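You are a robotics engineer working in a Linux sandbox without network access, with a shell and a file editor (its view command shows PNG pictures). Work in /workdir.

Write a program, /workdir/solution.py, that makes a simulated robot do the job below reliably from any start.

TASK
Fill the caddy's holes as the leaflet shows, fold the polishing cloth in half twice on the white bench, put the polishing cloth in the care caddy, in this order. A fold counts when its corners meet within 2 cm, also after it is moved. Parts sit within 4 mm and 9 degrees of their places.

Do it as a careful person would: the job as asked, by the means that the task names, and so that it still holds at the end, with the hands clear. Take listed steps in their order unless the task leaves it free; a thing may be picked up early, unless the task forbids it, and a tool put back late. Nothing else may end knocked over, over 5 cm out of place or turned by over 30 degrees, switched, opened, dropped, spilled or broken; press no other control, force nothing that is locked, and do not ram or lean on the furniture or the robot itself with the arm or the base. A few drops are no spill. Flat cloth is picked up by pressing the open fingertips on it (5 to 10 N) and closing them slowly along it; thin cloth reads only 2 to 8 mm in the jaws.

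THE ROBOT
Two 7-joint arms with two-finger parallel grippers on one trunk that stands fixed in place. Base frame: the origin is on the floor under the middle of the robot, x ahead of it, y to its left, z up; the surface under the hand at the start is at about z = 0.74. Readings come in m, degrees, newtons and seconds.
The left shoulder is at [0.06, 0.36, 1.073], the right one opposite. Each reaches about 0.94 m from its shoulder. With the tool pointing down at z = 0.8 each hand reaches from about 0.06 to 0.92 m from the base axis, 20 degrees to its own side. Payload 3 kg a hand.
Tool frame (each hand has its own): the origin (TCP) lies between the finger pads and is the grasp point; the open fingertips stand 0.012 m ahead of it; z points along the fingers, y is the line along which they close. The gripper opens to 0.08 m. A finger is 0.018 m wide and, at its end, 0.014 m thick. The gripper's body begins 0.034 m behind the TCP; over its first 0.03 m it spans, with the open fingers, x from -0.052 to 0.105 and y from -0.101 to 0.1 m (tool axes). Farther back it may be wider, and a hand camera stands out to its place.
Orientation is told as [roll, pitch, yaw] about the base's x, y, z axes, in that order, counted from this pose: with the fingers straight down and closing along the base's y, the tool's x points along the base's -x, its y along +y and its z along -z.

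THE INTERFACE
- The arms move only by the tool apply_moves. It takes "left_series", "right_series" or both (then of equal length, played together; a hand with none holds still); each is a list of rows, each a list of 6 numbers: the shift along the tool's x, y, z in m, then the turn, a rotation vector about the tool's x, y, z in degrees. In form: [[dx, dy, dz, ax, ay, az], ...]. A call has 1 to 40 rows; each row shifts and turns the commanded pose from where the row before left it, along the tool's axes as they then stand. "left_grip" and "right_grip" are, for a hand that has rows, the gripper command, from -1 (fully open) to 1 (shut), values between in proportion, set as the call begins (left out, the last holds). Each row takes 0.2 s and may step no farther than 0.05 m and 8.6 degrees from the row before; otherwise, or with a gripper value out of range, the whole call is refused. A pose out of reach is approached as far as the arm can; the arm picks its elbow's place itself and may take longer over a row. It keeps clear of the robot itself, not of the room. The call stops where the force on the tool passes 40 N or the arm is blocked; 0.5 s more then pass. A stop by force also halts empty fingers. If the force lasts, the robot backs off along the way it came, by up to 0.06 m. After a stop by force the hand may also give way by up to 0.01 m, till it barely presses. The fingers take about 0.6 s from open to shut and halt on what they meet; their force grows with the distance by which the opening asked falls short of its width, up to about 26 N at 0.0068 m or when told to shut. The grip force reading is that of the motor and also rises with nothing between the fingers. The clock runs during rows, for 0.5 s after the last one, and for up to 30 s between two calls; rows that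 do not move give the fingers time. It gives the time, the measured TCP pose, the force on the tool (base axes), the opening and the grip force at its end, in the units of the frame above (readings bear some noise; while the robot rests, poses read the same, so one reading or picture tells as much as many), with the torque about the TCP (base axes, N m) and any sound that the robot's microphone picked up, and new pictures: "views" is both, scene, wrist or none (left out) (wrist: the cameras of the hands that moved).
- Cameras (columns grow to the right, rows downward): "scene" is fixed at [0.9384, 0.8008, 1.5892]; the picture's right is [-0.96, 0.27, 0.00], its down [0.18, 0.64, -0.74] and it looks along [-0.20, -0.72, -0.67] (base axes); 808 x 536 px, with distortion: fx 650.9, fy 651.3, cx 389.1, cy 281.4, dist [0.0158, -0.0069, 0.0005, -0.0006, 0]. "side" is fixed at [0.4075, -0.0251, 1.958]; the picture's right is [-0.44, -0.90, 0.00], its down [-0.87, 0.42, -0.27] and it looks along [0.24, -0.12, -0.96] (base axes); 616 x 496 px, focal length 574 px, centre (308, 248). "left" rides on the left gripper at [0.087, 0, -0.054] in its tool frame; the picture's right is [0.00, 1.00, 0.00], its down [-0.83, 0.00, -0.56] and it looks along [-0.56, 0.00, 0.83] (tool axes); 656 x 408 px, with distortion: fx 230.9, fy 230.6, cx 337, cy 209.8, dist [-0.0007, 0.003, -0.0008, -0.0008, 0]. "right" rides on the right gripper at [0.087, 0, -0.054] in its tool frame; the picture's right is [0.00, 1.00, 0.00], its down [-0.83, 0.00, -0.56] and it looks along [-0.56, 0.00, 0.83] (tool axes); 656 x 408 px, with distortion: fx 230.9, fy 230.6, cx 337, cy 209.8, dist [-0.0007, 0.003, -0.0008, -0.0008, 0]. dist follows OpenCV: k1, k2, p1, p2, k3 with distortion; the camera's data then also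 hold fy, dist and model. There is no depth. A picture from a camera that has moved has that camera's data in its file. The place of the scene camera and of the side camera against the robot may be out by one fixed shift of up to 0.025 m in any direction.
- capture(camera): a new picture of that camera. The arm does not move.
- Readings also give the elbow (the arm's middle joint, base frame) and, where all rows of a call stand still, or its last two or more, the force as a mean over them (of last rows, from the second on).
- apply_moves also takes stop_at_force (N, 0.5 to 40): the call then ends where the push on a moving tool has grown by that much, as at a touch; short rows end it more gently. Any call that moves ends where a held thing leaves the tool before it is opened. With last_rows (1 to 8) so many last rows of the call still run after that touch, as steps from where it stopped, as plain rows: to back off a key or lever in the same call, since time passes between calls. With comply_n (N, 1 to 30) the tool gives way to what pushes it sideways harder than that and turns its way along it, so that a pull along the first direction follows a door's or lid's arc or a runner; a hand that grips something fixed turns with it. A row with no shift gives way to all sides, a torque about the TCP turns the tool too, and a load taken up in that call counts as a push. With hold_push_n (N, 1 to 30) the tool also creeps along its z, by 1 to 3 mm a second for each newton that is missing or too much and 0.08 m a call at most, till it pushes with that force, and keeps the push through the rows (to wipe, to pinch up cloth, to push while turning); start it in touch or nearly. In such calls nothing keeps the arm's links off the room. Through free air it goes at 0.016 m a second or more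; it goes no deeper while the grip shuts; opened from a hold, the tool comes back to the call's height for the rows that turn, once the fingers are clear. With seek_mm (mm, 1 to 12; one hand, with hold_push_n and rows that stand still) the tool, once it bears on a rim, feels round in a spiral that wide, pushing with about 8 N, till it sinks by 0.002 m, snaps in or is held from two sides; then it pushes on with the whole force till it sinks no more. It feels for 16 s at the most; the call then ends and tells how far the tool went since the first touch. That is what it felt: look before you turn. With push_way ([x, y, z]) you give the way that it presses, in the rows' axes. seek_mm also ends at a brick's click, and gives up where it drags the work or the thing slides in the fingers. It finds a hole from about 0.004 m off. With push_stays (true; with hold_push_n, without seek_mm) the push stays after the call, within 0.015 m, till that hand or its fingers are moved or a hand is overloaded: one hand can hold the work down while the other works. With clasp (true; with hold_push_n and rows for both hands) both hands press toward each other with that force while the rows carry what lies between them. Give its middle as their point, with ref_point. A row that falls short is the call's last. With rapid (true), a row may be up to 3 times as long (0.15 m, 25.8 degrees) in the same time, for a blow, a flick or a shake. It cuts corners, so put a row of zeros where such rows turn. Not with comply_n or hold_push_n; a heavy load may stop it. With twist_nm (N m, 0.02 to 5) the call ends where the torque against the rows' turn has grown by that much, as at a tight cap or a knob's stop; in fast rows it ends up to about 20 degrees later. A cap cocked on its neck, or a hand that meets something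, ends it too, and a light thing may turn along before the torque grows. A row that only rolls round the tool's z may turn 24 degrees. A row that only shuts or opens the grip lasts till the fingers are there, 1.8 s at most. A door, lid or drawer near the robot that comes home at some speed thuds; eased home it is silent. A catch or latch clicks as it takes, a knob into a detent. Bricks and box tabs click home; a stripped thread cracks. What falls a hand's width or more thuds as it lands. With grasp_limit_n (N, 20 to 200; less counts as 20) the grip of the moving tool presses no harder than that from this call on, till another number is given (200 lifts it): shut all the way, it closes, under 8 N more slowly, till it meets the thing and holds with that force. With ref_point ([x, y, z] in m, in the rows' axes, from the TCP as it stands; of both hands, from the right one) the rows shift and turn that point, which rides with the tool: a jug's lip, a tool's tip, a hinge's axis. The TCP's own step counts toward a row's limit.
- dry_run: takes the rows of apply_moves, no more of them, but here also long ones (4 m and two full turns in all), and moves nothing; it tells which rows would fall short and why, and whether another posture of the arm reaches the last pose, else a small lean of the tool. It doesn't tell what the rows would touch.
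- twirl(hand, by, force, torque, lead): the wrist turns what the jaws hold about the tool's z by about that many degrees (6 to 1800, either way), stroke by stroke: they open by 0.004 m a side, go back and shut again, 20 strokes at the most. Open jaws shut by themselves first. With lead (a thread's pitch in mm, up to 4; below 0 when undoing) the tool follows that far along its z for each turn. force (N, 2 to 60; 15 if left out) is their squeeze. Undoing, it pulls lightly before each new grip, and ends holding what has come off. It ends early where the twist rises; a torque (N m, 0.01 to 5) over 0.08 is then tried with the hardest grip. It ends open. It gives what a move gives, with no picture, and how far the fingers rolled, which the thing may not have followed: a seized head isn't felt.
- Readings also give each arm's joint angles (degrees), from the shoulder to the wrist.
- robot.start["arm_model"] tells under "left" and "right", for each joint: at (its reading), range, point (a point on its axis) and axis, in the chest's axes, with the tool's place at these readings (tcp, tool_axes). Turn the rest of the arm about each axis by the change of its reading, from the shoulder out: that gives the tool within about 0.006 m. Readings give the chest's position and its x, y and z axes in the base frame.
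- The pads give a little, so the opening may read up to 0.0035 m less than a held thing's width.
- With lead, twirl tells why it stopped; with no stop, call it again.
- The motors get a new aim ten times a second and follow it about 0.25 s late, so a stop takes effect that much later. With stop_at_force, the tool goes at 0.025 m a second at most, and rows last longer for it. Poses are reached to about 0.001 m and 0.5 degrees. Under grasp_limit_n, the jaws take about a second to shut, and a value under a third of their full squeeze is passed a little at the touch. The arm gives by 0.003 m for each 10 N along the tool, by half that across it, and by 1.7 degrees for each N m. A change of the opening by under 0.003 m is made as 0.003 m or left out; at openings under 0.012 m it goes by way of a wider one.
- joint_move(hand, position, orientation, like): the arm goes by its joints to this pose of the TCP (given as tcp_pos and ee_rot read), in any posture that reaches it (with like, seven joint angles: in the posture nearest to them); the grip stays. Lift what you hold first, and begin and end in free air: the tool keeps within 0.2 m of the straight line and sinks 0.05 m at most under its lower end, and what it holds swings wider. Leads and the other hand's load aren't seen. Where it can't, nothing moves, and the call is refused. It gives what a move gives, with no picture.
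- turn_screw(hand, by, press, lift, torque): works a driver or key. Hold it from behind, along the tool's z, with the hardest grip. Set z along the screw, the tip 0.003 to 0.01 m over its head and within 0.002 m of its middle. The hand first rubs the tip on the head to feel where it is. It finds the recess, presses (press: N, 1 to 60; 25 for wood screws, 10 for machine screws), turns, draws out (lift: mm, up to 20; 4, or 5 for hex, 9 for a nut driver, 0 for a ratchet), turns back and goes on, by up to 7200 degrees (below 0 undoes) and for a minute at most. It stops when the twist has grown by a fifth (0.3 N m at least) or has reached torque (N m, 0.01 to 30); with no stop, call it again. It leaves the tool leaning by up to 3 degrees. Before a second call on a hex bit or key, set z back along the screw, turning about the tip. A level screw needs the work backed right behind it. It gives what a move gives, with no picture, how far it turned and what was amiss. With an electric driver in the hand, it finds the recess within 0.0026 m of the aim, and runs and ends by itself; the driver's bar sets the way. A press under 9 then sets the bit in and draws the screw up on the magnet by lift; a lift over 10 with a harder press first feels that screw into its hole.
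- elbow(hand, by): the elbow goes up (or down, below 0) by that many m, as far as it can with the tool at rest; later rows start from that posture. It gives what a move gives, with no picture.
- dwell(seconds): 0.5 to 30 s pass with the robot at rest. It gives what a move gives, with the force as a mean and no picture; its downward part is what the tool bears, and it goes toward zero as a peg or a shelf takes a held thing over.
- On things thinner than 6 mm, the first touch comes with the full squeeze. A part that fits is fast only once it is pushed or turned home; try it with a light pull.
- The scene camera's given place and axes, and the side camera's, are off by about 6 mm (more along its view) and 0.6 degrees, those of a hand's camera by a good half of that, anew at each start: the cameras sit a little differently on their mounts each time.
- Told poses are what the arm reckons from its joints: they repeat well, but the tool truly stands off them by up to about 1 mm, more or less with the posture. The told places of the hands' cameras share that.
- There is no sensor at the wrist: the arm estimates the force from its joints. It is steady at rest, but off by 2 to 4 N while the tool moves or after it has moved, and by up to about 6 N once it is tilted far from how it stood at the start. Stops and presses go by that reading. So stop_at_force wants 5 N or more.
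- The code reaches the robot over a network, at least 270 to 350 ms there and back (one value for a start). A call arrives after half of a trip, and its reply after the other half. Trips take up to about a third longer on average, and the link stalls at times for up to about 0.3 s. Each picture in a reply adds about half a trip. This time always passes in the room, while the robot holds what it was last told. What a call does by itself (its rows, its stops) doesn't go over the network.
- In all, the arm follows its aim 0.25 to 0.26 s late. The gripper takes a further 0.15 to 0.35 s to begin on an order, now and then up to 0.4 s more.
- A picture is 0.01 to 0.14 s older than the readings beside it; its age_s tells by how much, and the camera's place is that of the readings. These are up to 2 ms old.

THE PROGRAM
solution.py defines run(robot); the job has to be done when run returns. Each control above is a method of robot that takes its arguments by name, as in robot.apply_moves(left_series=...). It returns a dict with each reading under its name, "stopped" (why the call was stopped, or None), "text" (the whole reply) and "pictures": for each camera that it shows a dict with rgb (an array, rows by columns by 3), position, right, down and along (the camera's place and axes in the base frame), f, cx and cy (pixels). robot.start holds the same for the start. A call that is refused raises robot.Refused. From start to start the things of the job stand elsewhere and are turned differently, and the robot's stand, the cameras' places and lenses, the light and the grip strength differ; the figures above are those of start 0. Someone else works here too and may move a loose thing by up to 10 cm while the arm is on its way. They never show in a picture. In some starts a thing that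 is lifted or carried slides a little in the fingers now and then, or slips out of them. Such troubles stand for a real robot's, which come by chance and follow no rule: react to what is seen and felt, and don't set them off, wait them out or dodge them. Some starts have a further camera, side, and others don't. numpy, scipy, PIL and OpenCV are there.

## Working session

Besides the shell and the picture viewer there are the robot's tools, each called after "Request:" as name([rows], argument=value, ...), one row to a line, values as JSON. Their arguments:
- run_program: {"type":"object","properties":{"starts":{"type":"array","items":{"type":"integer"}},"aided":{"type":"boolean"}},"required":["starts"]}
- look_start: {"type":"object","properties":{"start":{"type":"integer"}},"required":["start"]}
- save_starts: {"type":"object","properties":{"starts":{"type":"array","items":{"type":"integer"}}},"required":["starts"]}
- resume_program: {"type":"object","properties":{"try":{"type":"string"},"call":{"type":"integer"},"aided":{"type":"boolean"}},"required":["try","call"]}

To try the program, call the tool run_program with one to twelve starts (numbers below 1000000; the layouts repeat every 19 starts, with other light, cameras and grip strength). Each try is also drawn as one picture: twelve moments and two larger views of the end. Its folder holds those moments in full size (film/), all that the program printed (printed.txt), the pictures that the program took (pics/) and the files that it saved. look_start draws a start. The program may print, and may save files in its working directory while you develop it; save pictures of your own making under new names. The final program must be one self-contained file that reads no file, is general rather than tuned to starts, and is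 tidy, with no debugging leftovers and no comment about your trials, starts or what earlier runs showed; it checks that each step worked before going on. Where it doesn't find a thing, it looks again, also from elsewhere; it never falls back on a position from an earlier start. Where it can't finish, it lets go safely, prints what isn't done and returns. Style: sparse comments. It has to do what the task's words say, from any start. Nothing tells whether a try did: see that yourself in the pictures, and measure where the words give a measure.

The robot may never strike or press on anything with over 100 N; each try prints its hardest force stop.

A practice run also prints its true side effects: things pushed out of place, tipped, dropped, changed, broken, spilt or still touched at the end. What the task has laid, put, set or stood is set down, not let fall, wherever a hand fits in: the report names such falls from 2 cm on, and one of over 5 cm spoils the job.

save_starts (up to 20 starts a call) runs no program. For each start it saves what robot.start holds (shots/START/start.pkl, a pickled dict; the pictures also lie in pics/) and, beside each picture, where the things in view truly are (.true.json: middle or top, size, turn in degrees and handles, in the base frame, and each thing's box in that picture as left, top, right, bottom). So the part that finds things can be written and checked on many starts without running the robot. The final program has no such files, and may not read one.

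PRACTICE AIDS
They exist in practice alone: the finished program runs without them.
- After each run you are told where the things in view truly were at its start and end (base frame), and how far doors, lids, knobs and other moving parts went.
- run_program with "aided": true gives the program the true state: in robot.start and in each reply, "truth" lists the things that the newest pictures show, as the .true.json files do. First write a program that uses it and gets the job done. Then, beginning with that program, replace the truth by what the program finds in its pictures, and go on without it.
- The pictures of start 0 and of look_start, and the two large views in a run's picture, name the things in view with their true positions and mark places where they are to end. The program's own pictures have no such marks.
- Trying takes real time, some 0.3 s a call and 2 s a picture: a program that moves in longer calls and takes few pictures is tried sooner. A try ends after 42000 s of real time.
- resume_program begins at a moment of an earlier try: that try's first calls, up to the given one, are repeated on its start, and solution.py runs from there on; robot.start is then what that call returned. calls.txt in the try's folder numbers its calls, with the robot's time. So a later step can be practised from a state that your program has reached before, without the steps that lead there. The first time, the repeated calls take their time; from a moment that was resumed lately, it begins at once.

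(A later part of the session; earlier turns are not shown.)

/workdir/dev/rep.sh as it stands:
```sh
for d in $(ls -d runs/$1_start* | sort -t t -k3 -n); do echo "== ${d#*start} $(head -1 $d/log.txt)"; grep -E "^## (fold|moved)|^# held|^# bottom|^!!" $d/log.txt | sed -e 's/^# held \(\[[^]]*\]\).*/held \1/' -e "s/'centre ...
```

Request:
run_program(starts=[1,6,20,25,39,44,58,63,77,82,96,101], aided=true)

```text
start 1: the program ran to its end; ended at 92 s after 38 calls; force stops 0; side effects: none; picture: runs/011_start1/film.png
truly, at the start (base frame, m): care caddy middle [0.578, -0.296, 0.758], turned -93.0 degrees; polish bottle middle [0.764, -0.227, 0.798], turned 81.0 degrees; oil bottle middle [0.773, -0.066, 0.791], turned -161.0 degrees; yellow wax crayon middle [0.415, -0.097, 0.776], turned 7.0 degrees; touch-up marker middle [0.584, -0.1, 0.794], turned -78.0 degrees; red wax crayon middle [0.666, -0.023, 0.776], turned 59.0 degrees; stencil brush middle [0.666, -0.082, 0.797], turned -78.0 degrees; polishing cloth middle [0.609, 0.206, 0.74], its own corners [[0.468, 0.377, 0.741], [0.439, 0.076, 0.741], [0.741, 0.042, 0.741], [0.769, 0.342, 0.741]], 100% lying open; white bench top [0.71, -0.015, 0.74], turned -90.0 degrees; care caddy top [0.548, -0.294, 0.746], turned -93.0 degrees; marker holder middle [0.604, -0.096, 0.75], turned -78.0 degrees; care kit leaflet middle [0.934, -0.02, 0.873], turned -94.0 degrees
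truly, at the end (base frame, m): care caddy middle [0.578, -0.296, 0.758], turned -93.0 degrees; polish bottle middle [0.764, -0.227, 0.798], turned 81.0 degrees; oil bottle middle [0.773, -0.066, 0.791], turned -161.0 degrees; yellow wax crayon middle [0.415, -0.097, 0.776], turned 7.0 degrees; touch-up marker middle [0.584, -0.1, 0.794], turned -78.0 degrees; red wax crayon middle [0.666, -0.023, 0.776], turned 59.0 degrees; stencil brush middle [0.666, -0.082, 0.797], turned -78.0 degrees; polishing cloth middle [0.522, 0.158, 0.747], its own corners [[0.466, 0.1, 0.741], [0.442, 0.088, 0.741], [0.435, 0.084, 0.741], [0.492, 0.096, 0.74]], 26% lying open; white bench top [0.71, -0.015, 0.74], turned -90.0 degrees; care caddy top [0.548, -0.294, 0.746], turned -93.0 degrees; marker holder middle [0.604, -0.096, 0.75], turned -78.0 degrees; leg foot middle [0.75, 0.62, 0.773], turned -90.0 degrees; leg foot middle [0.75, 0.71, 0.773], turned -90.0 degrees; leg tube middle [0.7, 0.792, 0.784], turned -90.0 degrees; foot holder middle [0.795, 0.665, 0.751], turned -90.0 degrees; leg foot middle [0.84, 0.62, 0.773], turned -90.0 degrees

start 6: the program ran to its end; ended at 95 s after 38 calls; force stops 0; side effects: none; picture: runs/011_start6/film.png
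truly, at the start (base frame, m): care caddy middle [0.621, -0.385, 0.758], turned -177.0 degrees; polish bottle middle [0.683, -0.169, 0.798], turned 58.0 degrees; oil bottle middle [0.779, -0.141, 0.791], turned 28.0 degrees; yellow wax crayon middle [0.446, -0.258, 0.776], turned -115.0 degrees; touch-up marker middle [0.495, -0.168, 0.794], turned -100.0 degrees; red wax crayon middle [0.795, -0.281, 0.776], turned 128.0 degrees; stencil brush middle [0.578, -0.182, 0.797], turned -100.0 degrees; polishing cloth middle [0.634, 0.094, 0.74], its own corners [[0.47, 0.243, 0.741], [0.485, -0.059, 0.741], [0.789, -0.049, 0.741], [0.773, 0.252, 0.741]], 100% lying open; white bench top [0.76, -0.115, 0.74], turned -90.0 degrees; care caddy top [0.62, -0.356, 0.746], turned -177.0 degrees; marker holder middle [0.516, -0.171, 0.75], turned -100.0 degrees
truly, at the end (base frame, m): care caddy middle [0.621, -0.385, 0.758], turned -177.0 degrees; polish bottle middle [0.683, -0.169, 0.798], turned 58.0 degrees; oil bottle middle [0.779, -0.141, 0.791], turned 28.0 degrees; yellow wax crayon middle [0.446, -0.258, 0.776], turned -115.0 degrees; touch-up marker middle [0.495, -0.168, 0.794], turned -100.0 degrees; red wax crayon middle [0.795, -0.281, 0.776], turned 128.0 degrees; stencil brush middle [0.578, -0.182, 0.797], turned -100.0 degrees; polishing cloth middle [0.581, 0.064, 0.749], its own corners [[0.517, -0.008, 0.741], [0.562, 0.029, 0.743], [0.501, -0.021, 0.741], [0.536, -0.014, 0.741]], 26% lying open; white bench top [0.76, -0.115, 0.74], turned -90.0 degrees; care caddy top [0.62, -0.356, 0.746], turned -177.0 degrees; marker holder middle [0.516, -0.171, 0.75], turned -100.0 degrees; leg tube middle [0.75, 0.692, 0.784], turned -90.0 degrees; leg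 foot middle [0.8, 0.52, 0.773], turned -90.0 degrees; leg foot middle [0.8, 0.61, 0.773], turned -90.0 degrees; leg tube middle [0.82, 0.692, 0.784], turned -90.0 degrees; foot holder middle [0.845, 0.565, 0.751], turned -90.0 degrees

start 20: the program ran to its end; ended at 101 s after 43 calls; force stops 0; side effects: none; picture: runs/011_start20/film.png
truly, at the start (base frame, m): care caddy middle [0.578, -0.296, 0.758], turned -93.0 degrees; polish bottle middle [0.764, -0.227, 0.798], turned 81.0 degrees; oil bottle middle [0.773, -0.066, 0.791], turned -161.0 degrees; yellow wax crayon middle [0.415, -0.097, 0.776], turned 7.0 degrees; touch-up marker middle [0.584, -0.1, 0.794], turned -78.0 degrees; red wax crayon middle [0.666, -0.023, 0.776], turned 59.0 degrees; stencil brush middle [0.666, -0.082, 0.797], turned -78.0 degrees; polishing cloth middle [0.609, 0.206, 0.74], its own corners [[0.468, 0.377, 0.741], [0.439, 0.076, 0.741], [0.741, 0.042, 0.741], [0.769, 0.342, 0.741]], 100% lying open; white bench top [0.71, -0.015, 0.74], turned -90.0 degrees; care caddy top [0.548, -0.294, 0.746], turned -93.0 degrees; marker holder middle [0.604, -0.096, 0.75], turned -78.0 degrees
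truly, at the end (base frame, m): care caddy middle [0.578, -0.296, 0.758], turned -93.0 degrees; polish bottle middle [0.764, -0.227, 0.798], turned 81.0 degrees; oil bottle middle [0.773, -0.066, 0.791], turned -161.0 degrees; yellow wax crayon middle [0.415, -0.097, 0.776], turned 7.0 degrees; touch-up marker middle [0.584, -0.1, 0.794], turned -78.0 degrees; red wax crayon middle [0.666, -0.023, 0.776], turned 59.0 degrees; stencil brush middle [0.666, -0.082, 0.797], turned -78.0 degrees; polishing cloth middle [0.532, 0.118, 0.756], its own corners [[0.49, 0.187, 0.741], [0.487, 0.124, 0.742], [0.452, 0.167, 0.741], [0.506, 0.053, 0.74]], 18% lying open; white bench top [0.71, -0.015, 0.74], turned -90.0 degrees; care caddy top [0.548, -0.294, 0.746], turned -93.0 degrees; marker holder middle [0.604, -0.096, 0.75], turned -78.0 degrees; care kit leaflet middle [0.934, -0.02, 0.873], turned -94.0 degrees

start 25: the program ran to its end; ended at 105 s after 43 calls; force stops 1, the hardest at 40 N; side effects: none; picture: runs/011_start25/film.png
truly, at the start (base frame, m): care caddy middle [0.621, -0.385, 0.758], turned -177.0 degrees; polish bottle middle [0.683, -0.169, 0.798], turned 58.0 degrees; oil bottle middle [0.779, -0.141, 0.791], turned 28.0 degrees; yellow wax crayon middle [0.446, -0.258, 0.776], turned -115.0 degrees; touch-up marker middle [0.495, -0.168, 0.794], turned -100.0 degrees; red wax crayon middle [0.795, -0.281, 0.776], turned 128.0 degrees; stencil brush middle [0.578, -0.182, 0.797], turned -100.0 degrees; polishing cloth middle [0.634, 0.094, 0.74], its own corners [[0.47, 0.243, 0.741], [0.485, -0.059, 0.741], [0.789, -0.049, 0.741], [0.773, 0.252, 0.741]], 100% lying open; white bench top [0.76, -0.115, 0.74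], turned -90.0 degrees; care caddy top [0.62, -0.356, 0.746], turned -177.0 degrees; marker holder middle [0.516, -0.171, 0.75], turned -100.0 degrees; care kit leaflet middle [0.968, -0.104, 0.873], turned -94.0 degrees
truly, at the end (base frame, m): care caddy middle [0.621, -0.385, 0.758], turned -177.0 degrees; polish bottle middle [0.683, -0.169, 0.798], turned 58.0 degrees; oil bottle middle [0.779, -0.141, 0.791], turned 28.0 degrees; yellow wax crayon middle [0.446, -0.258, 0.776], turned -115.0 degrees; touch-up marker middle [0.495, -0.168, 0.794], turned -100.0 degrees; red wax crayon middle [0.795, -0.281, 0.776], turned 128.0 degrees; stencil brush middle [0.578, -0.182, 0.797], turned -100.0 degrees; polishing cloth middle [0.584, 0.062, 0.749], its own corners [[0.51, 0.011, 0.741], [0.528, -0.025, 0.741], [0.526, -0.014, 0.744], [0.539, -0.006, 0.74]], 27% lying open; white bench top [0.76, -0.115, 0.74], turned -90.0 degrees; care caddy top [0.62, -0.356, 0.746], turned -177.0 degrees; marker holder middle [0.516, -0.171, 0.75], turned -100.0 degrees; leg tube middle [0.75, 0.692, 0.784], turned -90.0 degrees; leg foot middle [0.8, 0.52, 0.773], turned -90.0 degrees; leg foot middle [0.8, 0.61, 0.773], turned -90.0 degrees; leg tube middle [0.82, 0.692, 0.784], turned -90.0 degrees; foot holder middle [0.845, 0.565, 0.751], turned -90.0 degrees

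start 39: the program ran to its end; ended at 94 s after 38 calls; force stops 0; side effects: none; picture: runs/011_start39/film.png
truly, at the start (base frame, m): care caddy middle [0.578, -0.296, 0.758], turned -93.0 degrees; polish bottle middle [0.764, -0.227, 0.798], turned 81.0 degrees; oil bottle middle [0.773, -0.066, 0.791], turned -161.0 degrees; yellow wax crayon middle [0.415, -0.097, 0.776], turned 7.0 degrees; touch-up marker middle [0.584, -0.1, 0.794], turned -78.0 degrees; red wax crayon middle [0.666, -0.023, 0.776], turned 59.0 degrees; stencil brush middle [0.666, -0.082, 0.797], turned -78.0 degrees; polishing cloth middle [0.609, 0.206, 0.74], its own corners [[0.468, 0.377, 0.741], [0.439, 0.076, 0.741], [0.741, 0.042, 0.741], [0.769, 0.342, 0.741]], 100% lying open; white bench top [0.71, -0.015, 0.74], turned -90.0 degrees; care caddy top [0.548, -0.294, 0.746], turned -93.0 degrees; marker holder middle [0.604, -0.096, 0.75], turned -78.0 degrees; care kit leaflet middle [0.934, -0.02, 0.873], turned -94.0 degrees
truly, at the end (base frame, m): care caddy middle [0.578, -0.296, 0.758], turned -93.0 degrees; polish bottle middle [0.764, -0.227, 0.798], turned 81.0 degrees; oil bottle middle [0.773, -0.066, 0.791], turned -161.0 degrees; yellow wax crayon middle [0.415, -0.097, 0.776], turned 7.0 degrees; touch-up marker middle [0.584, -0.1, 0.794], turned -78.0 degrees; red wax crayon middle [0.666, -0.023, 0.776], turned 59.0 degrees; stencil brush middle [0.666, -0.082, 0.797], turned -78.0 degrees; polishing cloth middle [0.518, 0.165, 0.746], its own corners [[0.473, 0.111, 0.741], [0.441, 0.082, 0.741], [0.427, 0.082, 0.741], [0.487, 0.107, 0.741]], 30% lying open; white bench top [0.71, -0.015, 0.74], turned -90.0 degrees; care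 caddy top [0.548, -0.294, 0.746], turned -93.0 degrees; leg foot middle [0.75, 0.62, 0.773], turned -90.0 degrees; marker holder middle [0.604, -0.096, 0.75], turned -78.0 degrees; leg foot middle [0.75, 0.71, 0.773], turned -90.0 degrees; leg tube middle [0.7, 0.792, 0.784], turned -90.0 degrees; foot holder middle [0.795, 0.665, 0.751], turned -90.0 degrees; leg foot middle [0.84, 0.62, 0.773], turned -90.0 degrees

start 44: the program ran to its end; ended at 90 s after 38 calls; force stops 0; side effects: none; picture: runs/011_start44/film.png
truly, at the start (base frame, m): care caddy middle [0.621, -0.385, 0.758], turned -177.0 degrees; polish bottle middle [0.683, -0.168, 0.798], turned 58.0 degrees; oil bottle middle [0.779, -0.141, 0.791], turned 28.0 degrees; yellow wax crayon middle [0.446, -0.258, 0.776], turned -115.0 degrees; touch-up marker middle [0.495, -0.168, 0.794], turned -100.0 degrees; red wax crayon middle [0.795, -0.281, 0.776], turned 128.0 degrees; stencil brush middle [0.578, -0.182, 0.797], turned -100.0 degrees; polishing cloth middle [0.634, 0.094, 0.74], its own corners [[0.47, 0.243, 0.741], [0.485, -0.059, 0.741], [0.789, -0.049, 0.741], [0.773, 0.252, 0.741]], 100% lying open; white bench top [0.76, -0.115, 0.74], turned -90.0 degrees; care caddy top [0.62, -0.356, 0.746], turned -177.0 degrees; marker holder middle [0.516, -0.171, 0.75], turned -100.0 degrees
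truly, at the end (base frame, m): care caddy middle [0.621, -0.385, 0.758], turned -177.0 degrees; polish bottle middle [0.683, -0.168, 0.798], turned 58.0 degrees; oil bottle middle [0.779, -0.141, 0.791], turned 28.0 degrees; yellow wax crayon middle [0.446, -0.258, 0.776], turned -115.0 degrees; touch-up marker middle [0.495, -0.168, 0.794], turned -100.0 degrees; red wax crayon middle [0.795, -0.281, 0.776], turned 128.0 degrees; stencil brush middle [0.578, -0.182, 0.797], turned -100.0 degrees; polishing cloth middle [0.575, 0.059, 0.751], its own corners [[0.514, 0.011, 0.741], [0.489, -0.002, 0.741], [0.482, -0.003, 0.741], [0.54, 0.004, 0.741]], 26% lying open; white bench top [0.76, -0.115, 0.74], turned -90.0 degrees; care caddy top [0.62, -0.356, 0.746], turned -177.0 degrees; marker holder middle [0.516, -0.171, 0.75], turned -100.0 degrees; leg tube middle [0.75, 0.692, 0.784], turned -90.0 degrees; leg foot middle [0.8, 0.52, 0.773], turned -90.0 degrees; leg foot middle [0.8, 0.61, 0.773], turned -90.0 degrees; leg tube middle [0.82, 0.692, 0.784], turned -90.0 degrees; foot holder middle [0.845, 0.565, 0.751], turned -90.0 degrees

start 58: the program ran to its end; ended at 96 s after 38 calls; force stops 0; side effects: none; picture: runs/011_start58/film.png
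truly, at the start (base frame, m): care caddy middle [0.578, -0.296, 0.758], turned -93.0 degrees; polish bottle middle [0.764, -0.227, 0.798], turned 81.0 degrees; oil bottle middle [0.773, -0.066, 0.791], turned -161.0 degrees; yellow wax crayon middle [0.415, -0.097, 0.776], turned 7.0 degrees; touch-up marker middle [0.584, -0.1, 0.794], turned -78.0 degrees; red wax crayon middle [0.666, -0.023, 0.776], turned 59.0 degrees; stencil brush middle [0.666, -0.082, 0.797], turned -78.0 degrees; polishing cloth middle [0.609, 0.206, 0.74], its own corners [[0.468, 0.377, 0.741], [0.439, 0.076, 0.741], [0.741, 0.042, 0.741], [0.769, 0.342, 0.741]], 100% lying open; white bench top [0.71, -0.015, 0.74], turned -90.0 degrees; care caddy top [0.548, -0.294, 0.746], turned -93.0 degrees; marker holder middle [0.604, -0.096, 0.75], turned -78.0 degrees
truly, at the end (base frame, m): care caddy middle [0.578, -0.296, 0.758], turned -93.0 degrees; polish bottle middle [0.764, -0.227, 0.798], turned 81.0 degrees; oil bottle middle [0.773, -0.066, 0.791], turned -161.0 degrees; yellow wax crayon middle [0.415, -0.097, 0.776], turned 7.0 degrees; touch-up marker middle [0.584, -0.1, 0.794], turned -78.0 degrees; red wax crayon middle [0.666, -0.023, 0.776], turned 59.0 degrees; stencil brush middle [0.666, -0.082, 0.797], turned -78.0 degrees; polishing cloth middle [0.506, 0.157, 0.746], its own corners [[0.417, 0.102, 0.741], [0.444, 0.081, 0.741], [0.428, 0.085, 0.746], [0.462, 0.079, 0.741]], 28% lying open; white bench top [0.71, -0.015, 0.74], turned -90.0 degrees; care caddy top [0.548, -0.294, 0.746], turned -93.0 degrees; marker holder middle [0.604, -0.096, 0.75], turned -78.0 degrees; leg foot middle [0.75, 0.62, 0.773], turned -90.0 degrees; leg foot middle [0.75,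 0.71, 0.773], turned -90.0 degrees; leg tube middle [0.7, 0.792, 0.784], turned -90.0 degrees; foot holder middle [0.795, 0.665, 0.751], turned -90.0 degrees; leg foot middle [0.84, 0.62, 0.773], turned -90.0 degrees

start 63: the program ran to its end; ended at 94 s after 38 calls; force stops 0; side effects: none; picture: runs/011_start63/film.png
truly, at the start (base frame, m): care caddy middle [0.621, -0.385, 0.758], turned -177.0 degrees; polish bottle middle [0.683, -0.168, 0.798], turned 58.0 degrees; oil bottle middle [0.779, -0.141, 0.791], turned 28.0 degrees; yellow wax crayon middle [0.446, -0.258, 0.776], turned -115.0 degrees; touch-up marker middle [0.495, -0.168, 0.794], turned -100.0 degrees; red wax crayon middle [0.795, -0.281, 0.776], turned 128.0 degrees; stencil brush middle [0.578, -0.182, 0.797], turned -100.0 degrees; polishing cloth middle [0.634, 0.094, 0.74], its own corners [[0.47, 0.243, 0.741], [0.485, -0.059, 0.741], [0.789, -0.049, 0.741], [0.773, 0.252, 0.741]], 100% lying open; white bench top [0.76, -0.115, 0.74], turned -90.0 degrees; care caddy top [0.62, -0.356, 0.746], turned -177.0 degrees; marker holder middle [0.516, -0.171, 0.75], turned -100.0 degrees
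truly, at the end (base frame, m): care caddy middle [0.621, -0.385, 0.758], turned -177.0 degrees; polish bottle middle [0.683, -0.168, 0.798], turned 58.0 degrees; oil bottle middle [0.779, -0.141, 0.791], turned 28.0 degrees; yellow wax crayon middle [0.446, -0.258, 0.776], turned -115.0 degrees; touch-up marker middle [0.495, -0.168, 0.794], turned -100.0 degrees; red wax crayon middle [0.795, -0.281, 0.776], turned 128.0 degrees; stencil brush middle [0.578, -0.182, 0.797], turned -100.0 degrees; polishing cloth middle [0.547, 0.069, 0.752], its own corners [[0.478, 0.001, 0.741], [0.501, -0.017, 0.741], [0.499, -0.031, 0.741], [0.565, 0.024, 0.741]], 24% lying open; white bench top [0.76, -0.115, 0.74], turned -90.0 degrees; care caddy top [0.62, -0.356, 0.746], turned -177.0 degrees; marker holder middle [0.516, -0.171, 0.75], turned -100.0 degrees

start 77: the program ran to its end; ended at 82 s after 36 calls; force stops 0; side effects: none; picture: runs/011_start77/film.png
truly, at the start (base frame, m): care caddy middle [0.578, -0.296, 0.758], turned -93.0 degrees; polish bottle middle [0.764, -0.227, 0.798], turned 81.0 degrees; oil bottle middle [0.773, -0.066, 0.791], turned -161.0 degrees; yellow wax crayon middle [0.415, -0.097, 0.776], turned 7.0 degrees; touch-up marker middle [0.584, -0.1, 0.794], turned -78.0 degrees; red wax crayon middle [0.666, -0.023, 0.776], turned 59.0 degrees; stencil brush middle [0.666, -0.082, 0.797], turned -78.0 degrees; polishing cloth middle [0.609, 0.206, 0.74], its own corners [[0.468, 0.377, 0.741], [0.439, 0.076, 0.741], [0.741, 0.042, 0.741], [0.769, 0.342, 0.741]], 100% lying open; white bench top [0.71, -0.015, 0.74], turned -90.0 degrees; care caddy top [0.548, -0.294, 0.746], turned -93.0 degrees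; marker holder middle [0.604, -0.096, 0.75], turned -78.0 degrees; care kit leaflet middle [0.934, -0.02, 0.873], turned -94.0 degrees
truly, at the end (base frame, m): care caddy middle [0.578, -0.296, 0.758], turned -93.0 degrees; polish bottle middle [0.764, -0.227, 0.798], turned 81.0 degrees; oil bottle middle [0.773, -0.066, 0.791], turned -161.0 degrees; yellow wax crayon middle [0.415, -0.097, 0.776], turned 7.0 degrees; touch-up marker middle [0.584, -0.1, 0.794], turned -78.0 degrees; red wax crayon middle [0.666, -0.023, 0.776], turned 59.0 degrees; stencil brush middle [0.666, -0.082, 0.797], turned -78.0 degrees; polishing cloth middle [0.564, 0.203, 0.746], its own corners [[0.707, 0.248, 0.741], [0.534, 0.084, 0.741], [0.535, 0.079, 0.742], [0.693, 0.219, 0.742]], 41% lying open; white bench top [0.71, -0.015, 0.74], turned -90.0 degrees; care caddy top [0.548, -0.294, 0.746], turned -93.0 degrees; marker holder middle [0.604, -0.096, 0.75], turned -78.0 degrees; leg foot middle [0.75, 0.62, 0.773], turned -90.0 degrees; leg foot middle [0.75, 0.71, 0.773], turned -90.0 degrees; leg tube middle [0.7, 0.792, 0.784], turned -90.0 degrees; foot holder middle [0.795, 0.665, 0.751], turned -90.0 degrees; leg foot middle [0.84, 0.62, 0.773], turned -90.0 degrees

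start 82: the program ran to its end; ended at 82 s after 36 calls; force stops 0; side effects: none; picture: runs/011_start82/film.png
truly, at the start (base frame, m): care caddy middle [0.621, -0.385, 0.758], turned -177.0 degrees; polish bottle middle [0.683, -0.169, 0.798], turned 58.0 degrees; oil bottle middle [0.779, -0.141, 0.791], turned 28.0 degrees; yellow wax crayon middle [0.446, -0.258, 0.776], turned -115.0 degrees; touch-up marker middle [0.495, -0.168, 0.794], turned -100.0 degrees; red wax crayon middle [0.795, -0.281, 0.776], turned 128.0 degrees; stencil brush middle [0.578, -0.182, 0.797], turned -100.0 degrees; polishing cloth middle [0.634, 0.094, 0.74], its own corners [[0.47, 0.243, 0.741], [0.485, -0.059, 0.741], [0.789, -0.049, 0.741], [0.773, 0.252, 0.741]], 100% lying open; white bench top [0.76, -0.115, 0.74], turned -90.0 degrees; care caddy top [0.62, -0.356, 0.746], turned -177.0 degrees; marker holder middle [0.516, -0.171, 0.75], turned -100.0 degrees
truly, at the end (base frame, m): care caddy middle [0.621, -0.385, 0.758], turned -177.0 degrees; polish bottle middle [0.683, -0.169, 0.798], turned 58.0 degrees; oil bottle middle [0.779, -0.141, 0.791], turned 28.0 degrees; yellow wax crayon middle [0.446, -0.258, 0.776], turned -115.0 degrees; touch-up marker middle [0.495, -0.168, 0.794], turned -100.0 degrees; red wax crayon middle [0.795, -0.281, 0.776], turned 128.0 degrees; stencil brush middle [0.578, -0.182, 0.797], turned -100.0 degrees; polishing cloth middle [0.541, 0.059, 0.748], its own corners [[0.505, -0.007, 0.741], [0.487, -0.014, 0.741], [0.485, -0.017, 0.742], [0.502, -0.006, 0.747]], 24% lying open; white bench top [0.76, -0.115, 0.74], turned -90.0 degrees; care caddy top [0.62, -0.356, 0.746], turned -177.0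 degrees; marker holder middle [0.516, -0.171, 0.75], turned -100.0 degrees; leg tube middle [0.75, 0.692, 0.784], turned -90.0 degrees; leg foot middle [0.8, 0.52, 0.773], turned -90.0 degrees; leg foot middle [0.8, 0.61, 0.773], turned -90.0 degrees; leg tube middle [0.82, 0.692, 0.784], turned -90.0 degrees; foot holder middle [0.845, 0.565, 0.751], turned -90.0 degrees

start 96: the program ran to its end; ended at 99 s after 43 calls; force stops 0; side effects: none; picture: runs/011_start96/film.png
truly, at the start (base frame, m): care caddy middle [0.578, -0.295, 0.758], turned -93.0 degrees; polish bottle middle [0.764, -0.227, 0.798], turned 81.0 degrees; oil bottle middle [0.773, -0.065, 0.791], turned -161.0 degrees; yellow wax crayon middle [0.415, -0.097, 0.776], turned 7.0 degrees; touch-up marker middle [0.584, -0.1, 0.794], turned -78.0 degrees; red wax crayon middle [0.666, -0.023, 0.776], turned 59.0 degrees; stencil brush middle [0.666, -0.082, 0.797], turned -78.0 degrees; polishing cloth middle [0.609, 0.206, 0.74], its own corners [[0.468, 0.377, 0.741], [0.439, 0.077, 0.741], [0.741, 0.042, 0.741], [0.769, 0.342, 0.741]], 100% lying open; white bench top [0.71, -0.015, 0.74], turned -90.0 degrees; care caddy top [0.548, -0.294, 0.746], turned -93.0 degrees; marker holder middle [0.604, -0.096, 0.75], turned -78.0 degrees; care kit leaflet middle [0.934, -0.019, 0.873], turned -94.0 degrees
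truly, at the end (base frame, m): care caddy middle [0.578, -0.295, 0.758], turned -93.0 degrees; polish bottle middle [0.764, -0.227, 0.798], turned 81.0 degrees; oil bottle middle [0.773, -0.065, 0.791], turned -161.0 degrees; yellow wax crayon middle [0.415, -0.097, 0.776], turned 7.0 degrees; touch-up marker middle [0.584, -0.1, 0.794], turned -78.0 degrees; red wax crayon middle [0.666, -0.023, 0.776], turned 59.0 degrees; stencil brush middle [0.666, -0.082, 0.797], turned -78.0 degrees; polishing cloth middle [0.567, 0.264, 0.757], its own corners [[0.648, 0.241, 0.741], [0.582, 0.211, 0.743], [0.563, 0.195, 0.741], [0.618, 0.287, 0.741]], 22% lying open; white bench top [0.71, -0.015, 0.74], turned -90.0 degrees; care caddy top [0.548, -0.294, 0.746], turned -93.0 degrees; leg foot middle [0.75, 0.62, 0.773], turned -90.0 degrees; leg foot middle [0.75, 0.71, 0.773], turned -90.0 degrees; foot holder middle [0.795, 0.665, 0.751], turned -90.0 degrees; marker holder middle [0.604, -0.096, 0.75], turned -78.0 degrees; leg foot middle [0.84, 0.62, 0.773], turned -90.0 degrees

start 101: the program ran to its end; ended at 92 s after 43 calls; force stops 0; side effects: none; picture: runs/011_start101/film.png
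truly, at the start (base frame, m): care caddy middle [0.621, -0.385, 0.758], turned -177.0 degrees; polish bottle middle [0.683, -0.168, 0.798], turned 58.0 degrees; oil bottle middle [0.779, -0.141, 0.791], turned 28.0 degrees; yellow wax crayon middle [0.446, -0.258, 0.776], turned -115.0 degrees; touch-up marker middle [0.495, -0.168, 0.794], turned -100.0 degrees; red wax crayon middle [0.795, -0.281, 0.776], turned 128.0 degrees; stencil brush middle [0.578, -0.182, 0.797], turned -100.0 degrees; polishing cloth middle [0.634, 0.094, 0.74], its own corners [[0.47, 0.243, 0.741], [0.485, -0.059, 0.741], [0.789, -0.049, 0.741], [0.773, 0.252, 0.741]], 100% lying open; white bench top [0.76, -0.115, 0.74], turned -90.0 degrees; care caddy top [0.62, -0.356, 0.746], turned -177.0 degrees; marker holder middle [0.516, -0.171, 0.75], turned -100.0 degrees
truly, at the end (base frame, m): care caddy middle [0.621, -0.385, 0.758], turned -177.0 degrees; polish bottle middle [0.683, -0.168, 0.798], turned 58.0 degrees; oil bottle middle [0.779, -0.141, 0.791], turned 28.0 degrees; yellow wax crayon middle [0.446, -0.258, 0.776], turned -115.0 degrees; touch-up marker middle [0.495, -0.168, 0.794], turned -100.0 degrees; red wax crayon middle [0.795, -0.281, 0.776], turned 128.0 degrees; stencil brush middle [0.578, -0.182, 0.797], turned -100.0 degrees; polishing cloth middle [0.621, 0.066, 0.754], its own corners [[0.718, 0.047, 0.741], [0.701, 0.067, 0.741], [0.686, 0.026, 0.741], [0.713, 0.066, 0.741]], 21% lying open; white bench top [0.76, -0.115, 0.74], turned -90.0 degrees; care caddy top [0.62, -0.356, 0.746], turned -177.0 degrees; marker holder middle [0.516, -0.171, 0.75], turned -100.0 degrees; leg tube middle [0.75, 0.692, 0.784], turned -90.0 degrees; leg foot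 middle [0.8, 0.52, 0.773], turned -90.0 degrees; leg foot middle [0.8, 0.61, 0.773], turned -90.0 degrees; leg tube middle [0.82, 0.692, 0.784], turned -90.0 degrees; care kit leaflet middle [0.968, -0.104, 0.873], turned -94.0 degrees
```

```bash
cd /workdir; sh dev/rep.sh 011 150 | grep -v "^!!"; grep -h "^!!" runs/011*/log.txt | cut -c1-260 | head -5
```

```text
== 1 {'F': 6, 'io': 0.015, 'sp': 3}
held [2.0, 2.0]
## fold1 [[0, 0, 0], [-2, 303, 0], [-5, 307, 1], [-1, 7, 1]] {'top_z': 0.755, 'lies_open': 0.54}
held [3.1, 3.1]
## fold2 [[0, 0, 0], [-11, -15, 0], [-16, -18, 0], [25, -3, 0]] {'top_z': 0.781, 'lies_open': 0.27}
## moved with 0
held [2.3]
## moved [[0, 0, 0], [-25, -10, 0], [-32, -13, 0], [26, -6, -1]] {'top_z': 0.77, 'lies_open': 0.26}
== 6 {'F': 6, 'io': 0.015, 'sp': 3}
held [1.9, 2.0]
## fold1 [[0, 0, 0], [-1, 304, 0], [-5, 308, 1], [0, 5, 1]] {'top_z': 0.755, 'lies_open': 0.54}
held [5.0, 3.0]
## fold2 [[0, 0, 0], [-1, -8, 1], [-15, -11, 0], [19, -4, 0]] {'top_z': 0.776, 'lies_open': 0.26}
## moved with 2
held [9.700000000000001]
## moved [[0, 0, 0], [48, 33, 2], [-17, -12, 0], [18, -8, 0]] {'top_z': 0.783, 'lies_open': 0.26}
== 20 {'F': 6, 'io': 0.015, 'sp': 8}
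held [4.2, 2.2]
## fold1 [[0, 0, 0], [-196, 157, 0], [-195, 179, 0], [-259, -113, 0]] {'top_z': 0.784, 'lies_open': 0.58}
held [1.6, 6.1000000000000005]
## fold2 [[0, 0, 0], [-20, -123, 6], [-34, -99, 5], [15, -216, 0]] {'top_z': 0.785, 'lies_open': 0.24}
## moved with 1
held [2.6]
## moved [[0, 0, 0], [-8, -62, 1], [-40, -17, 0], [4, -135, -1]] {'top_z': 0.807, 'lies_open': 0.18}
== 25 {'F': 6, 'io': 0.015, 'sp': 8}
held [1.9, 1.9]
## fold1 [[0, 0, 0], [-4, 303, 0], [-7, 309, 1], [-1, 7, 1]] {'top_z': 0.755, 'lies_open': 0.54}
held [8.1, 2.7]
## fold2 [[0, 0, 0], [10, -21, 0], [4, -31, 0], [33, -22, 0]] {'top_z': 0.775, 'lies_open': 0.28}
## moved with 3
held [1.9]
## moved [[0, 0, 0], [15, -37, 0], [14, -26, 3], [27, -19, -1]] {'top_z': 0.785, 'lies_open': 0.27}
== 39 {'F': 10, 'io': 0.015, 'sp': 3}
held [1.8, 1.8]
## fold1 [[0, 0, 0], [-1, 302, 0], [-6, 308, 1], [0, 5, 1]] {'top_z': 0.755, 'lies_open': 0.54}
held [5.1000000000000005, 3.3]
## fold2 [[0, 0, 0], [-5, -29, 0], [-13, -32, 0], [20, -5, 0]] {'top_z': 0.78, 'lies_open': 0.27}
## moved with 2
held [9.299999999999999]
## moved [[0, 0, 0], [-34, -26, 0], [-48, -25, 0], [14, -5, 0]] {'top_z': 0.774, 'lies_open': 0.3}
== 44 {'F': 10, 'io': 0.015, 'sp': 3}
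held [1.7, 1.9]
## fold1 [[0, 0, 0], [7, 302, 0], [3, 304, 1], [6, 3, 1]] {'top_z': 0.755, 'lies_open': 0.53}
held [2.6, 2.9]
## fold2 [[0, 0, 0], [-8, -16, 0], [-13, -18, 0], [30, -9, 0]] {'top_z': 0.78, 'lies_open': 0.27}
## moved with 0
held [4.1000000000000005]
## moved [[0, 0, 0], [-26, -11, 0], [-33, -11, 0], [25, -9, 0]] {'top_z': 0.794, 'lies_open': 0.26}
== 58 {'F': 4, 'io': 0.015, 'sp': 3}
held [2.0, 1.9]
## fold1 [[0, 0, 0], [-1, 304, 0], [-4, 309, 1], [0, 8, 1]] {'top_z': 0.755, 'lies_open': 0.54}
held [2.9, 3.2]
## fold2 [[0, 0, 0], [29, -16, 0], [24, -21, 0], [51, -27, 0]] {'top_z': 0.774, 'lies_open': 0.29}
## moved with 3
held [2.2]
## moved [[0, 0, 0], [25, -23, 0], [9, -18, 5], [43, -27, 0]] {'top_z': 0.773, 'lies_open': 0.28}
== 63 {'F': 4, 'io': 0.015, 'sp': 3}
held [1.8, 2.1]
## fold1 [[0, 0, 0], [-3, 303, 0], [-6, 309, 1], [-5, 6, 0]] {'top_z': 0.754, 'lies_open': 0.54}
held [5.5, 3.1]
## fold2 [[0, 0, 0], [11, -27, 0], [4, -30, 0], [79, -29, 0]] {'top_z': 0.778, 'lies_open': 0.26}
## moved with 1
held [3.9]
## moved [[0, 0, 0], [21, -20, 0], [18, -34, 0], [89, 15, 0]] {'top_z': 0.785, 'lies_open': 0.24}
== 77 {'F': 6, 'io': 0.023, 'sp': 'limit'}
held [2.2, 2.0]
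## fold1 [[0, 0, 0], [-1, 302, 0], [-5, 308, 1], [0, 6, 1]] {'top_z': 0.755, 'lies_open': 0.54}
held [3.6, 3.2]
## fold2 [[0, 0, 0], [-230, -121, 0], [-232, -125, 1], [-20, -25, 1]] {'top_z': 0.787, 'lies_open': 0.42}
## moved with 0
held [0.0]
## moved [[0, 0, 0], [-187, -148, 0], [-186, -153, 1], [-16, -28, 1]] {'top_z': 0.781, 'lies_open': 0.41}
== 82 {'F': 6, 'io': 0.023, 'sp': 'limit'}
held [2.1, 2.0]
## fold1 [[0, 0, 0], [-1, 302, 0], [-4, 307, 1], [-1, 7, 1]] {'top_z': 0.755, 'lies_open': 0.54}
held [2.9, 3.5]
## fold2 [[0, 0, 0], [-39, -12, 0], [-50, -17, 2], [-11, -2, 0]] {'top_z': 0.772, 'lies_open': 0.26}
## moved with 2
held [5.7]
## moved [[0, 0, 0], [-19, -5, 0], [-21, -8, 1], [-3, 1, 6]] {'top_z': 0.77, 'lies_open': 0.24}
== 96 {'F': 10, 'io': 0.02, 'sp': 8}
held [2.1, 1.8]
## fold1 [[0, 0, 0], [5, 303, 0], [0, 304, 1], [1, 3, 1]] {'top_z': 0.755, 'lies_open': 0.53}
held [3.0, 6.8999999999999995]
## fold2 [[0, 0, 0], [-51, -48, 0], [-52, -55, 1], [-9, -12, 0]] {'top_z': 0.815, 'lies_open': 0.21}
## moved with 1
held [5.5]
## moved [[0, 0, 0], [-68, -24, 2], [-89, -38, 0], [-26, 48, 0]] {'top_z': 0.795, 'lies_open': 0.22}
== 101 {'F': 10, 'io': 0.02, 'sp': 8}
held [1.9, 1.9]
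## fold1 [[0, 0, 0], [-3, 303, 0], [-7, 307, 1], [-4, 6, 1]] {'top_z': 0.754, 'lies_open': 0.53}
held [2.7, 2.5]
## fold2 [[0, 0, 0], [-166, -62, 0], [-168, -67, 1], [-12, -11, 0]] {'top_z': 0.778, 'lies_open': 0.31}
## moved with 3
held [2.7]
## moved [[0, 0, 0], [-15, 21, 0], [-34, -18, 0], [-3, 19, 0]] {'top_z': 0.784, 'lies_open': 0.21}
!! short hoist None tool's z of: [100.0, -40.0]|right joints allow a turn about the tool's z of: [40.0, -90.0]|chest position: [-0.0, 0.0002, 1.0729]|chest axes: [[1.0, 0.0001, 0.0], [-0.0001, 1.0, 0.0], [0.0, 0.0, 1.0]]
!! short lay None the tool's z of: [0.0, 0.0]|right joints allow a turn about the tool's z of: [10.0, -50.0]|chest position: [-0.0, 0.0003, 1.0729]|chest axes: [[1.0, 0.0, 0.0], [0.0, 1.0, -0.0001], [0.0, 0.0001, 1.0]]
!! short  None f: [40.0, -20.0]|right joints allow a turn about the tool's z of: [60.0, -100.0]|chest position: [-0.0001, 0.0003, 1.0729]|chest axes: [[1.0, 0.0, 0.0001], [0.0, 1.0, -0.0001], [-0.0001, 0.0001, 1.0]]
!! short  None l's z of: [80.0, -10.0]|right joints allow a turn about the tool's z of: [50.0, -100.0]|chest position: [-0.0002, 0.0002, 1.0729]|chest axes: [[1.0, 0.0, 0.0001], [0.0, 1.0, 0.0], [-0.0001, 0.0, 1.0]]
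!! short  None w: [0.303, -0.248, 1.2599]|left joints allow a turn about the tool's z of: [130.0, -230.0]|chest position: [-0.0, 0.0001, 1.0729]|chest axes: [[1.0, 0.0, 0.0], [0.0, 1.0, 0.0001], [0.0, -0.0001, 1.0]]
```

```bash
cd /workdir && for s in 1 6 25 39 44 58 63 77 82 96 101; do echo "$s $(grep -E '^## hung' runs/011_start$s/log.txt | head -1| cut -c9-72) | $(grep -E '^# laid' runs/011_start$s/log.txt | sed -n 2p | cut -c8-)"; done; grep -c "^!!" runs/011*/log.txt | tr '\n' ' '; grep -B2 -m2 "^!!" runs/011_start{20,77,96,101}/log.txt | cut -c1-150; sed -n 10,18p runs/011_start20/log.txt | cut -c1-150
```

```text
1 [[0, 0, 22], [-20, -14, 32], [-23, -16, 31], [14, -4, 38]] {'cen | [[450, 98, 741], [441, 84, 741], [438, 82, 741], [475, 97, 741]]
6 [[0, 0, 18], [-10, -7, 33], [-15, -13, 32], [12, -5, 34]] {'cent | [[498, -13, 741], [505, -20, 741], [490, -23, 741], [517, -16, 741]]
25 [[0, 0, 5], [-1, -23, 30], [-8, -31, 32], [12, -28, 34]] {'centr | [[479, 15, 741], [490, -2, 741], [488, -11, 741], [513, -5, 741]]
39 [[0, 0, 18], [-13, -25, 34], [-18, -30, 31], [14, -5, 35]] {'cen | [[447, 109, 741], [446, 82, 741], [438, 79, 741], [467, 105, 741]]
44 [[0, 0, 15], [-10, -5, 29], [-20, -7, 30], [13, -3, 32]] {'centr | [[496, -2, 741], [490, -16, 741], [487, -18, 741], [527, -5, 741]]
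58 [[0, 0, 0], [-6, -11, 31], [-12, -15, 32], [3, -23, 32]] {'centr | [[410, 102, 741], [440, 89, 741], [437, 84, 741], [463, 79, 741]]
63 [[0, 0, 0], [-12, -20, 31], [-17, -25, 31], [9, -25, 33]] {'cent | [[478, 13, 741], [492, -13, 741], [490, -17, 741], [554, -11, 741]]
77 [[0, 0, 0], [-246, -93, 0], [-246, -97, 1], [-20, -18, 1]] {'cen | [[690, 220, 741], [470, 81, 741], [470, 77, 742], [673, 193, 742]]
82 [[0, 0, 0], [-233, -77, 0], [-235, -79, 1], [-14, -7, 1]] {'cent | [[544, -5, 741], [507, -19, 741], [501, -24, 744], [533, -8, 741]]
96 [[0, 0, 0], [-69, -44, 0], [-77, -50, 0], [-7, -9, 4]] {'centre' | [[592, 173, 741], [558, 126, 741], [549, 120, 741], [588, 160, 743]]
101 [[0, 0, 0], [-186, -74, 0], [-188, -80, 1], [-15, -9, 0]] {'cent | [[706, 66, 741], [553, -9, 741], [552, -16, 742], [691, 57, 741]]
runs/011_start1/log.txt:0 runs/011_start101/log.txt:5 runs/011_start20/log.txt:2 runs/011_start25/log.txt:0 runs/011_start39/log.txt:0 runs/011_start44/log.txt:0 runs/011_start58/log.txt:0 runs/011_start6/log.txt:0 runs/011_start63/log.txt:0 runs/011_start77/log.txt:5 runs/011_start82/log.txt:2 runs/011_start96/log.txt:9 runs/011_start20/log.txt-hoist l [0.621, 0.3401, 0.8255] [0.1, -0.2, -96.4] F [-4.5, -2.2, -0.3] w 0.0 19.9 stopped in row 4 (left hand): the held thi
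runs/011_start20/log.txt-hoist r [0.5927, 0.0773, 0.8267] [0.1, 0.1, 83.3] F [-1.3, 0.6, -0.2] w 0.0019 19.9 stopped in row 4 (left hand): the held th
runs/011_start20/log.txt:!! short hoist stopped in row 4 (left hand): the held thing left the tool; the commanded pose is now the measured one ition: 
--
runs/011_start20/log.txt-hoist l [0.4176, 0.2273, 0.8106] [0.1, 0.0, -51.2] F [-0.4, -2.7, 0.0] w 0.0006 59.3 stopped in row 3 (left hand): the held t
runs/011_start20/log.txt-hoist r [0.4831, 0.1422, 0.8095] [0.2, 0.1, 128.3] F [-1.1, 1.1, 0.5] w 0.0038 59.3 stopped in row 3 (left hand): the held th
runs/011_start20/log.txt:!! short hoist stopped in row 3 (left hand): the held thing left the tool; the commanded pose is now the measured one 0, -0.0
--
runs/011_start77/log.txt-hoist l [0.5381, 0.2333, 0.7571] [-0.2, -0.2, -67.2] F [-1.9, 15.2, -3.5] w 0.0035 45.0  29
runs/011_start77/log.txt-hoist r [0.578, 0.138, 0.7571] [0.0, -0.6, 112.6] F [2.0, -16.6, 2.3] w 0.0031 45.0  29
runs/011_start77/log.txt:!! short hoist None ght joints allow a turn about the tool's z of: [110.0, -50.0]|chest position: [-0.0002, -0.0, 1.073]|ches
--
runs/011_start77/log.txt-lay l [0.5172, 0.2264, 0.7767] [-0.5, -0.2, -69.8] F [4.1, 17.5, -7.5] w 0.0035 46.5  28
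runs/011_start77/log.txt-lay r [0.5711, 0.1375, 0.7636] [-0.8, -1.6, 112.6] F [-3.5, -19.0, 7.5] w 0.0032 46.5  28
runs/011_start77/log.txt:!! short lay None nts allow a turn about the tool's z of: [140.0, -170.0]|chest position: [-0.0, 0.0001, 1.073]|chest axes: [
--
runs/011_start96/log.txt-hoist l [0.541, 0.234, 0.8681] [-0.4, 0.0, -68.6] F [-5.4, 8.3, 1.3] w 0.003 63.3  40
runs/011_start96/log.txt-hoist r [0.5802, 0.1375, 0.8671] [0.3, -0.1, 111.3] F [5.5, -10.4, -1.9] w 0.0023 63.3  40
runs/011_start96/log.txt:!! short hoist None s z of: [40.0, -30.0]|right joints allow a turn about the tool's z of: [110.0, -170.0]|chest position: [-
--
runs/011_start96/log.txt-lay l [0.5151, 0.2252, 0.8688] [-0.8, -0.1, -71.4] F [0.6, 13.9, 0.7] w 0.003 64.9  19
runs/011_start96/log.txt-lay r [0.5641, 0.132, 0.8663] [-0.3, -0.1, 110.5] F [-2.1, -13.9, 2.5] w 0.0023 64.9  19
runs/011_start96/log.txt:!! short lay None  tool's z of: [200.0, -90.0]|right joints allow a turn about the tool's z of: [160.0, -170.0]|chest positio
--
runs/011_start101/log.txt-hoist l [0.5878, 0.1309, 0.8093] [-0.2, 0.1, -67.4] F [-3.6, 10.9, -1.1] w 0.0027 55.5  35
runs/011_start101/log.txt-hoist r [0.6273, 0.0347, 0.8094] [0.2, -0.2, 112.5] F [3.7, -11.3, 2.1] w 0.0025 55.5  35
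runs/011_start101/log.txt:!! short hoist None tool's z of: [100.0, -40.0]|right joints allow a turn about the tool's z of: [40.0, -90.0]|chest positio
--
runs/011_start101/log.txt-lay l [0.5723, 0.1257, 0.8177] [-0.4, 0.3, -69.5] F [0.3, 13.0, -1.4] w 0.0027 57.0  20
runs/011_start101/log.txt-lay r [0.6089, 0.0284, 0.8174] [0.0, -0.4, 110.5] F [2.0, -11.7, 1.8] w 0.0025 57.0  20
runs/011_start101/log.txt:!! short lay None the tool's z of: [0.0, 0.0]|right joints allow a turn about the tool's z of: [10.0, -50.0]|chest position:
part l [0.6244, 0.339, 0.7529] [0.1, 0.0, -96.4] F [-3.1, -2.4, 7.5] w 0.0272 10.1  24
part r [0.5933, 0.0792, 0.7537] [-0.1, -0.3, 83.6] F [-1.1, 0.0, 7.2] w 0.0269 10.1  24
part l [0.6241, 0.339, 0.753] [0.2, 0.0, -96.4] F [-2.8, -1.5, 5.7] w 0.0154 11.7  16
part r [0.593, 0.0801, 0.7537] [-0.3, -0.1, 83.7] F [-0.1, 0.0, 5.9] w 0.0144 11.7  16
shut l [0.6244, 0.3383, 0.7533] [0.2, -0.2, -96.4] F [-4.7, -1.9, 7.1] w 0.0042 18.1  68
shut r [0.593, 0.0803, 0.7537] [-0.2, -0.2, 83.8] F [-1.0, 1.6, 7.3] w 0.0022 18.1  68
# held [4.2, 2.2] [[495, 379, 741], [458, 78, 741], [722, 41, 741], [757, 341, 741]]
hoist l [0.621, 0.3401, 0.8255] [0.1, -0.2, -96.4] F [-4.5, -2.2, -0.3] w 0.0 19.9 stopped in row 4 (left hand): the held thing left the tool; the com
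hoist r [0.5927, 0.0773, 0.8267] [0.1, 0.1, 83.3] F [-1.3, 0.6, -0.2] w 0.0019 19.9 stopped in row 4 (left hand): the held thing left the tool; the co
```

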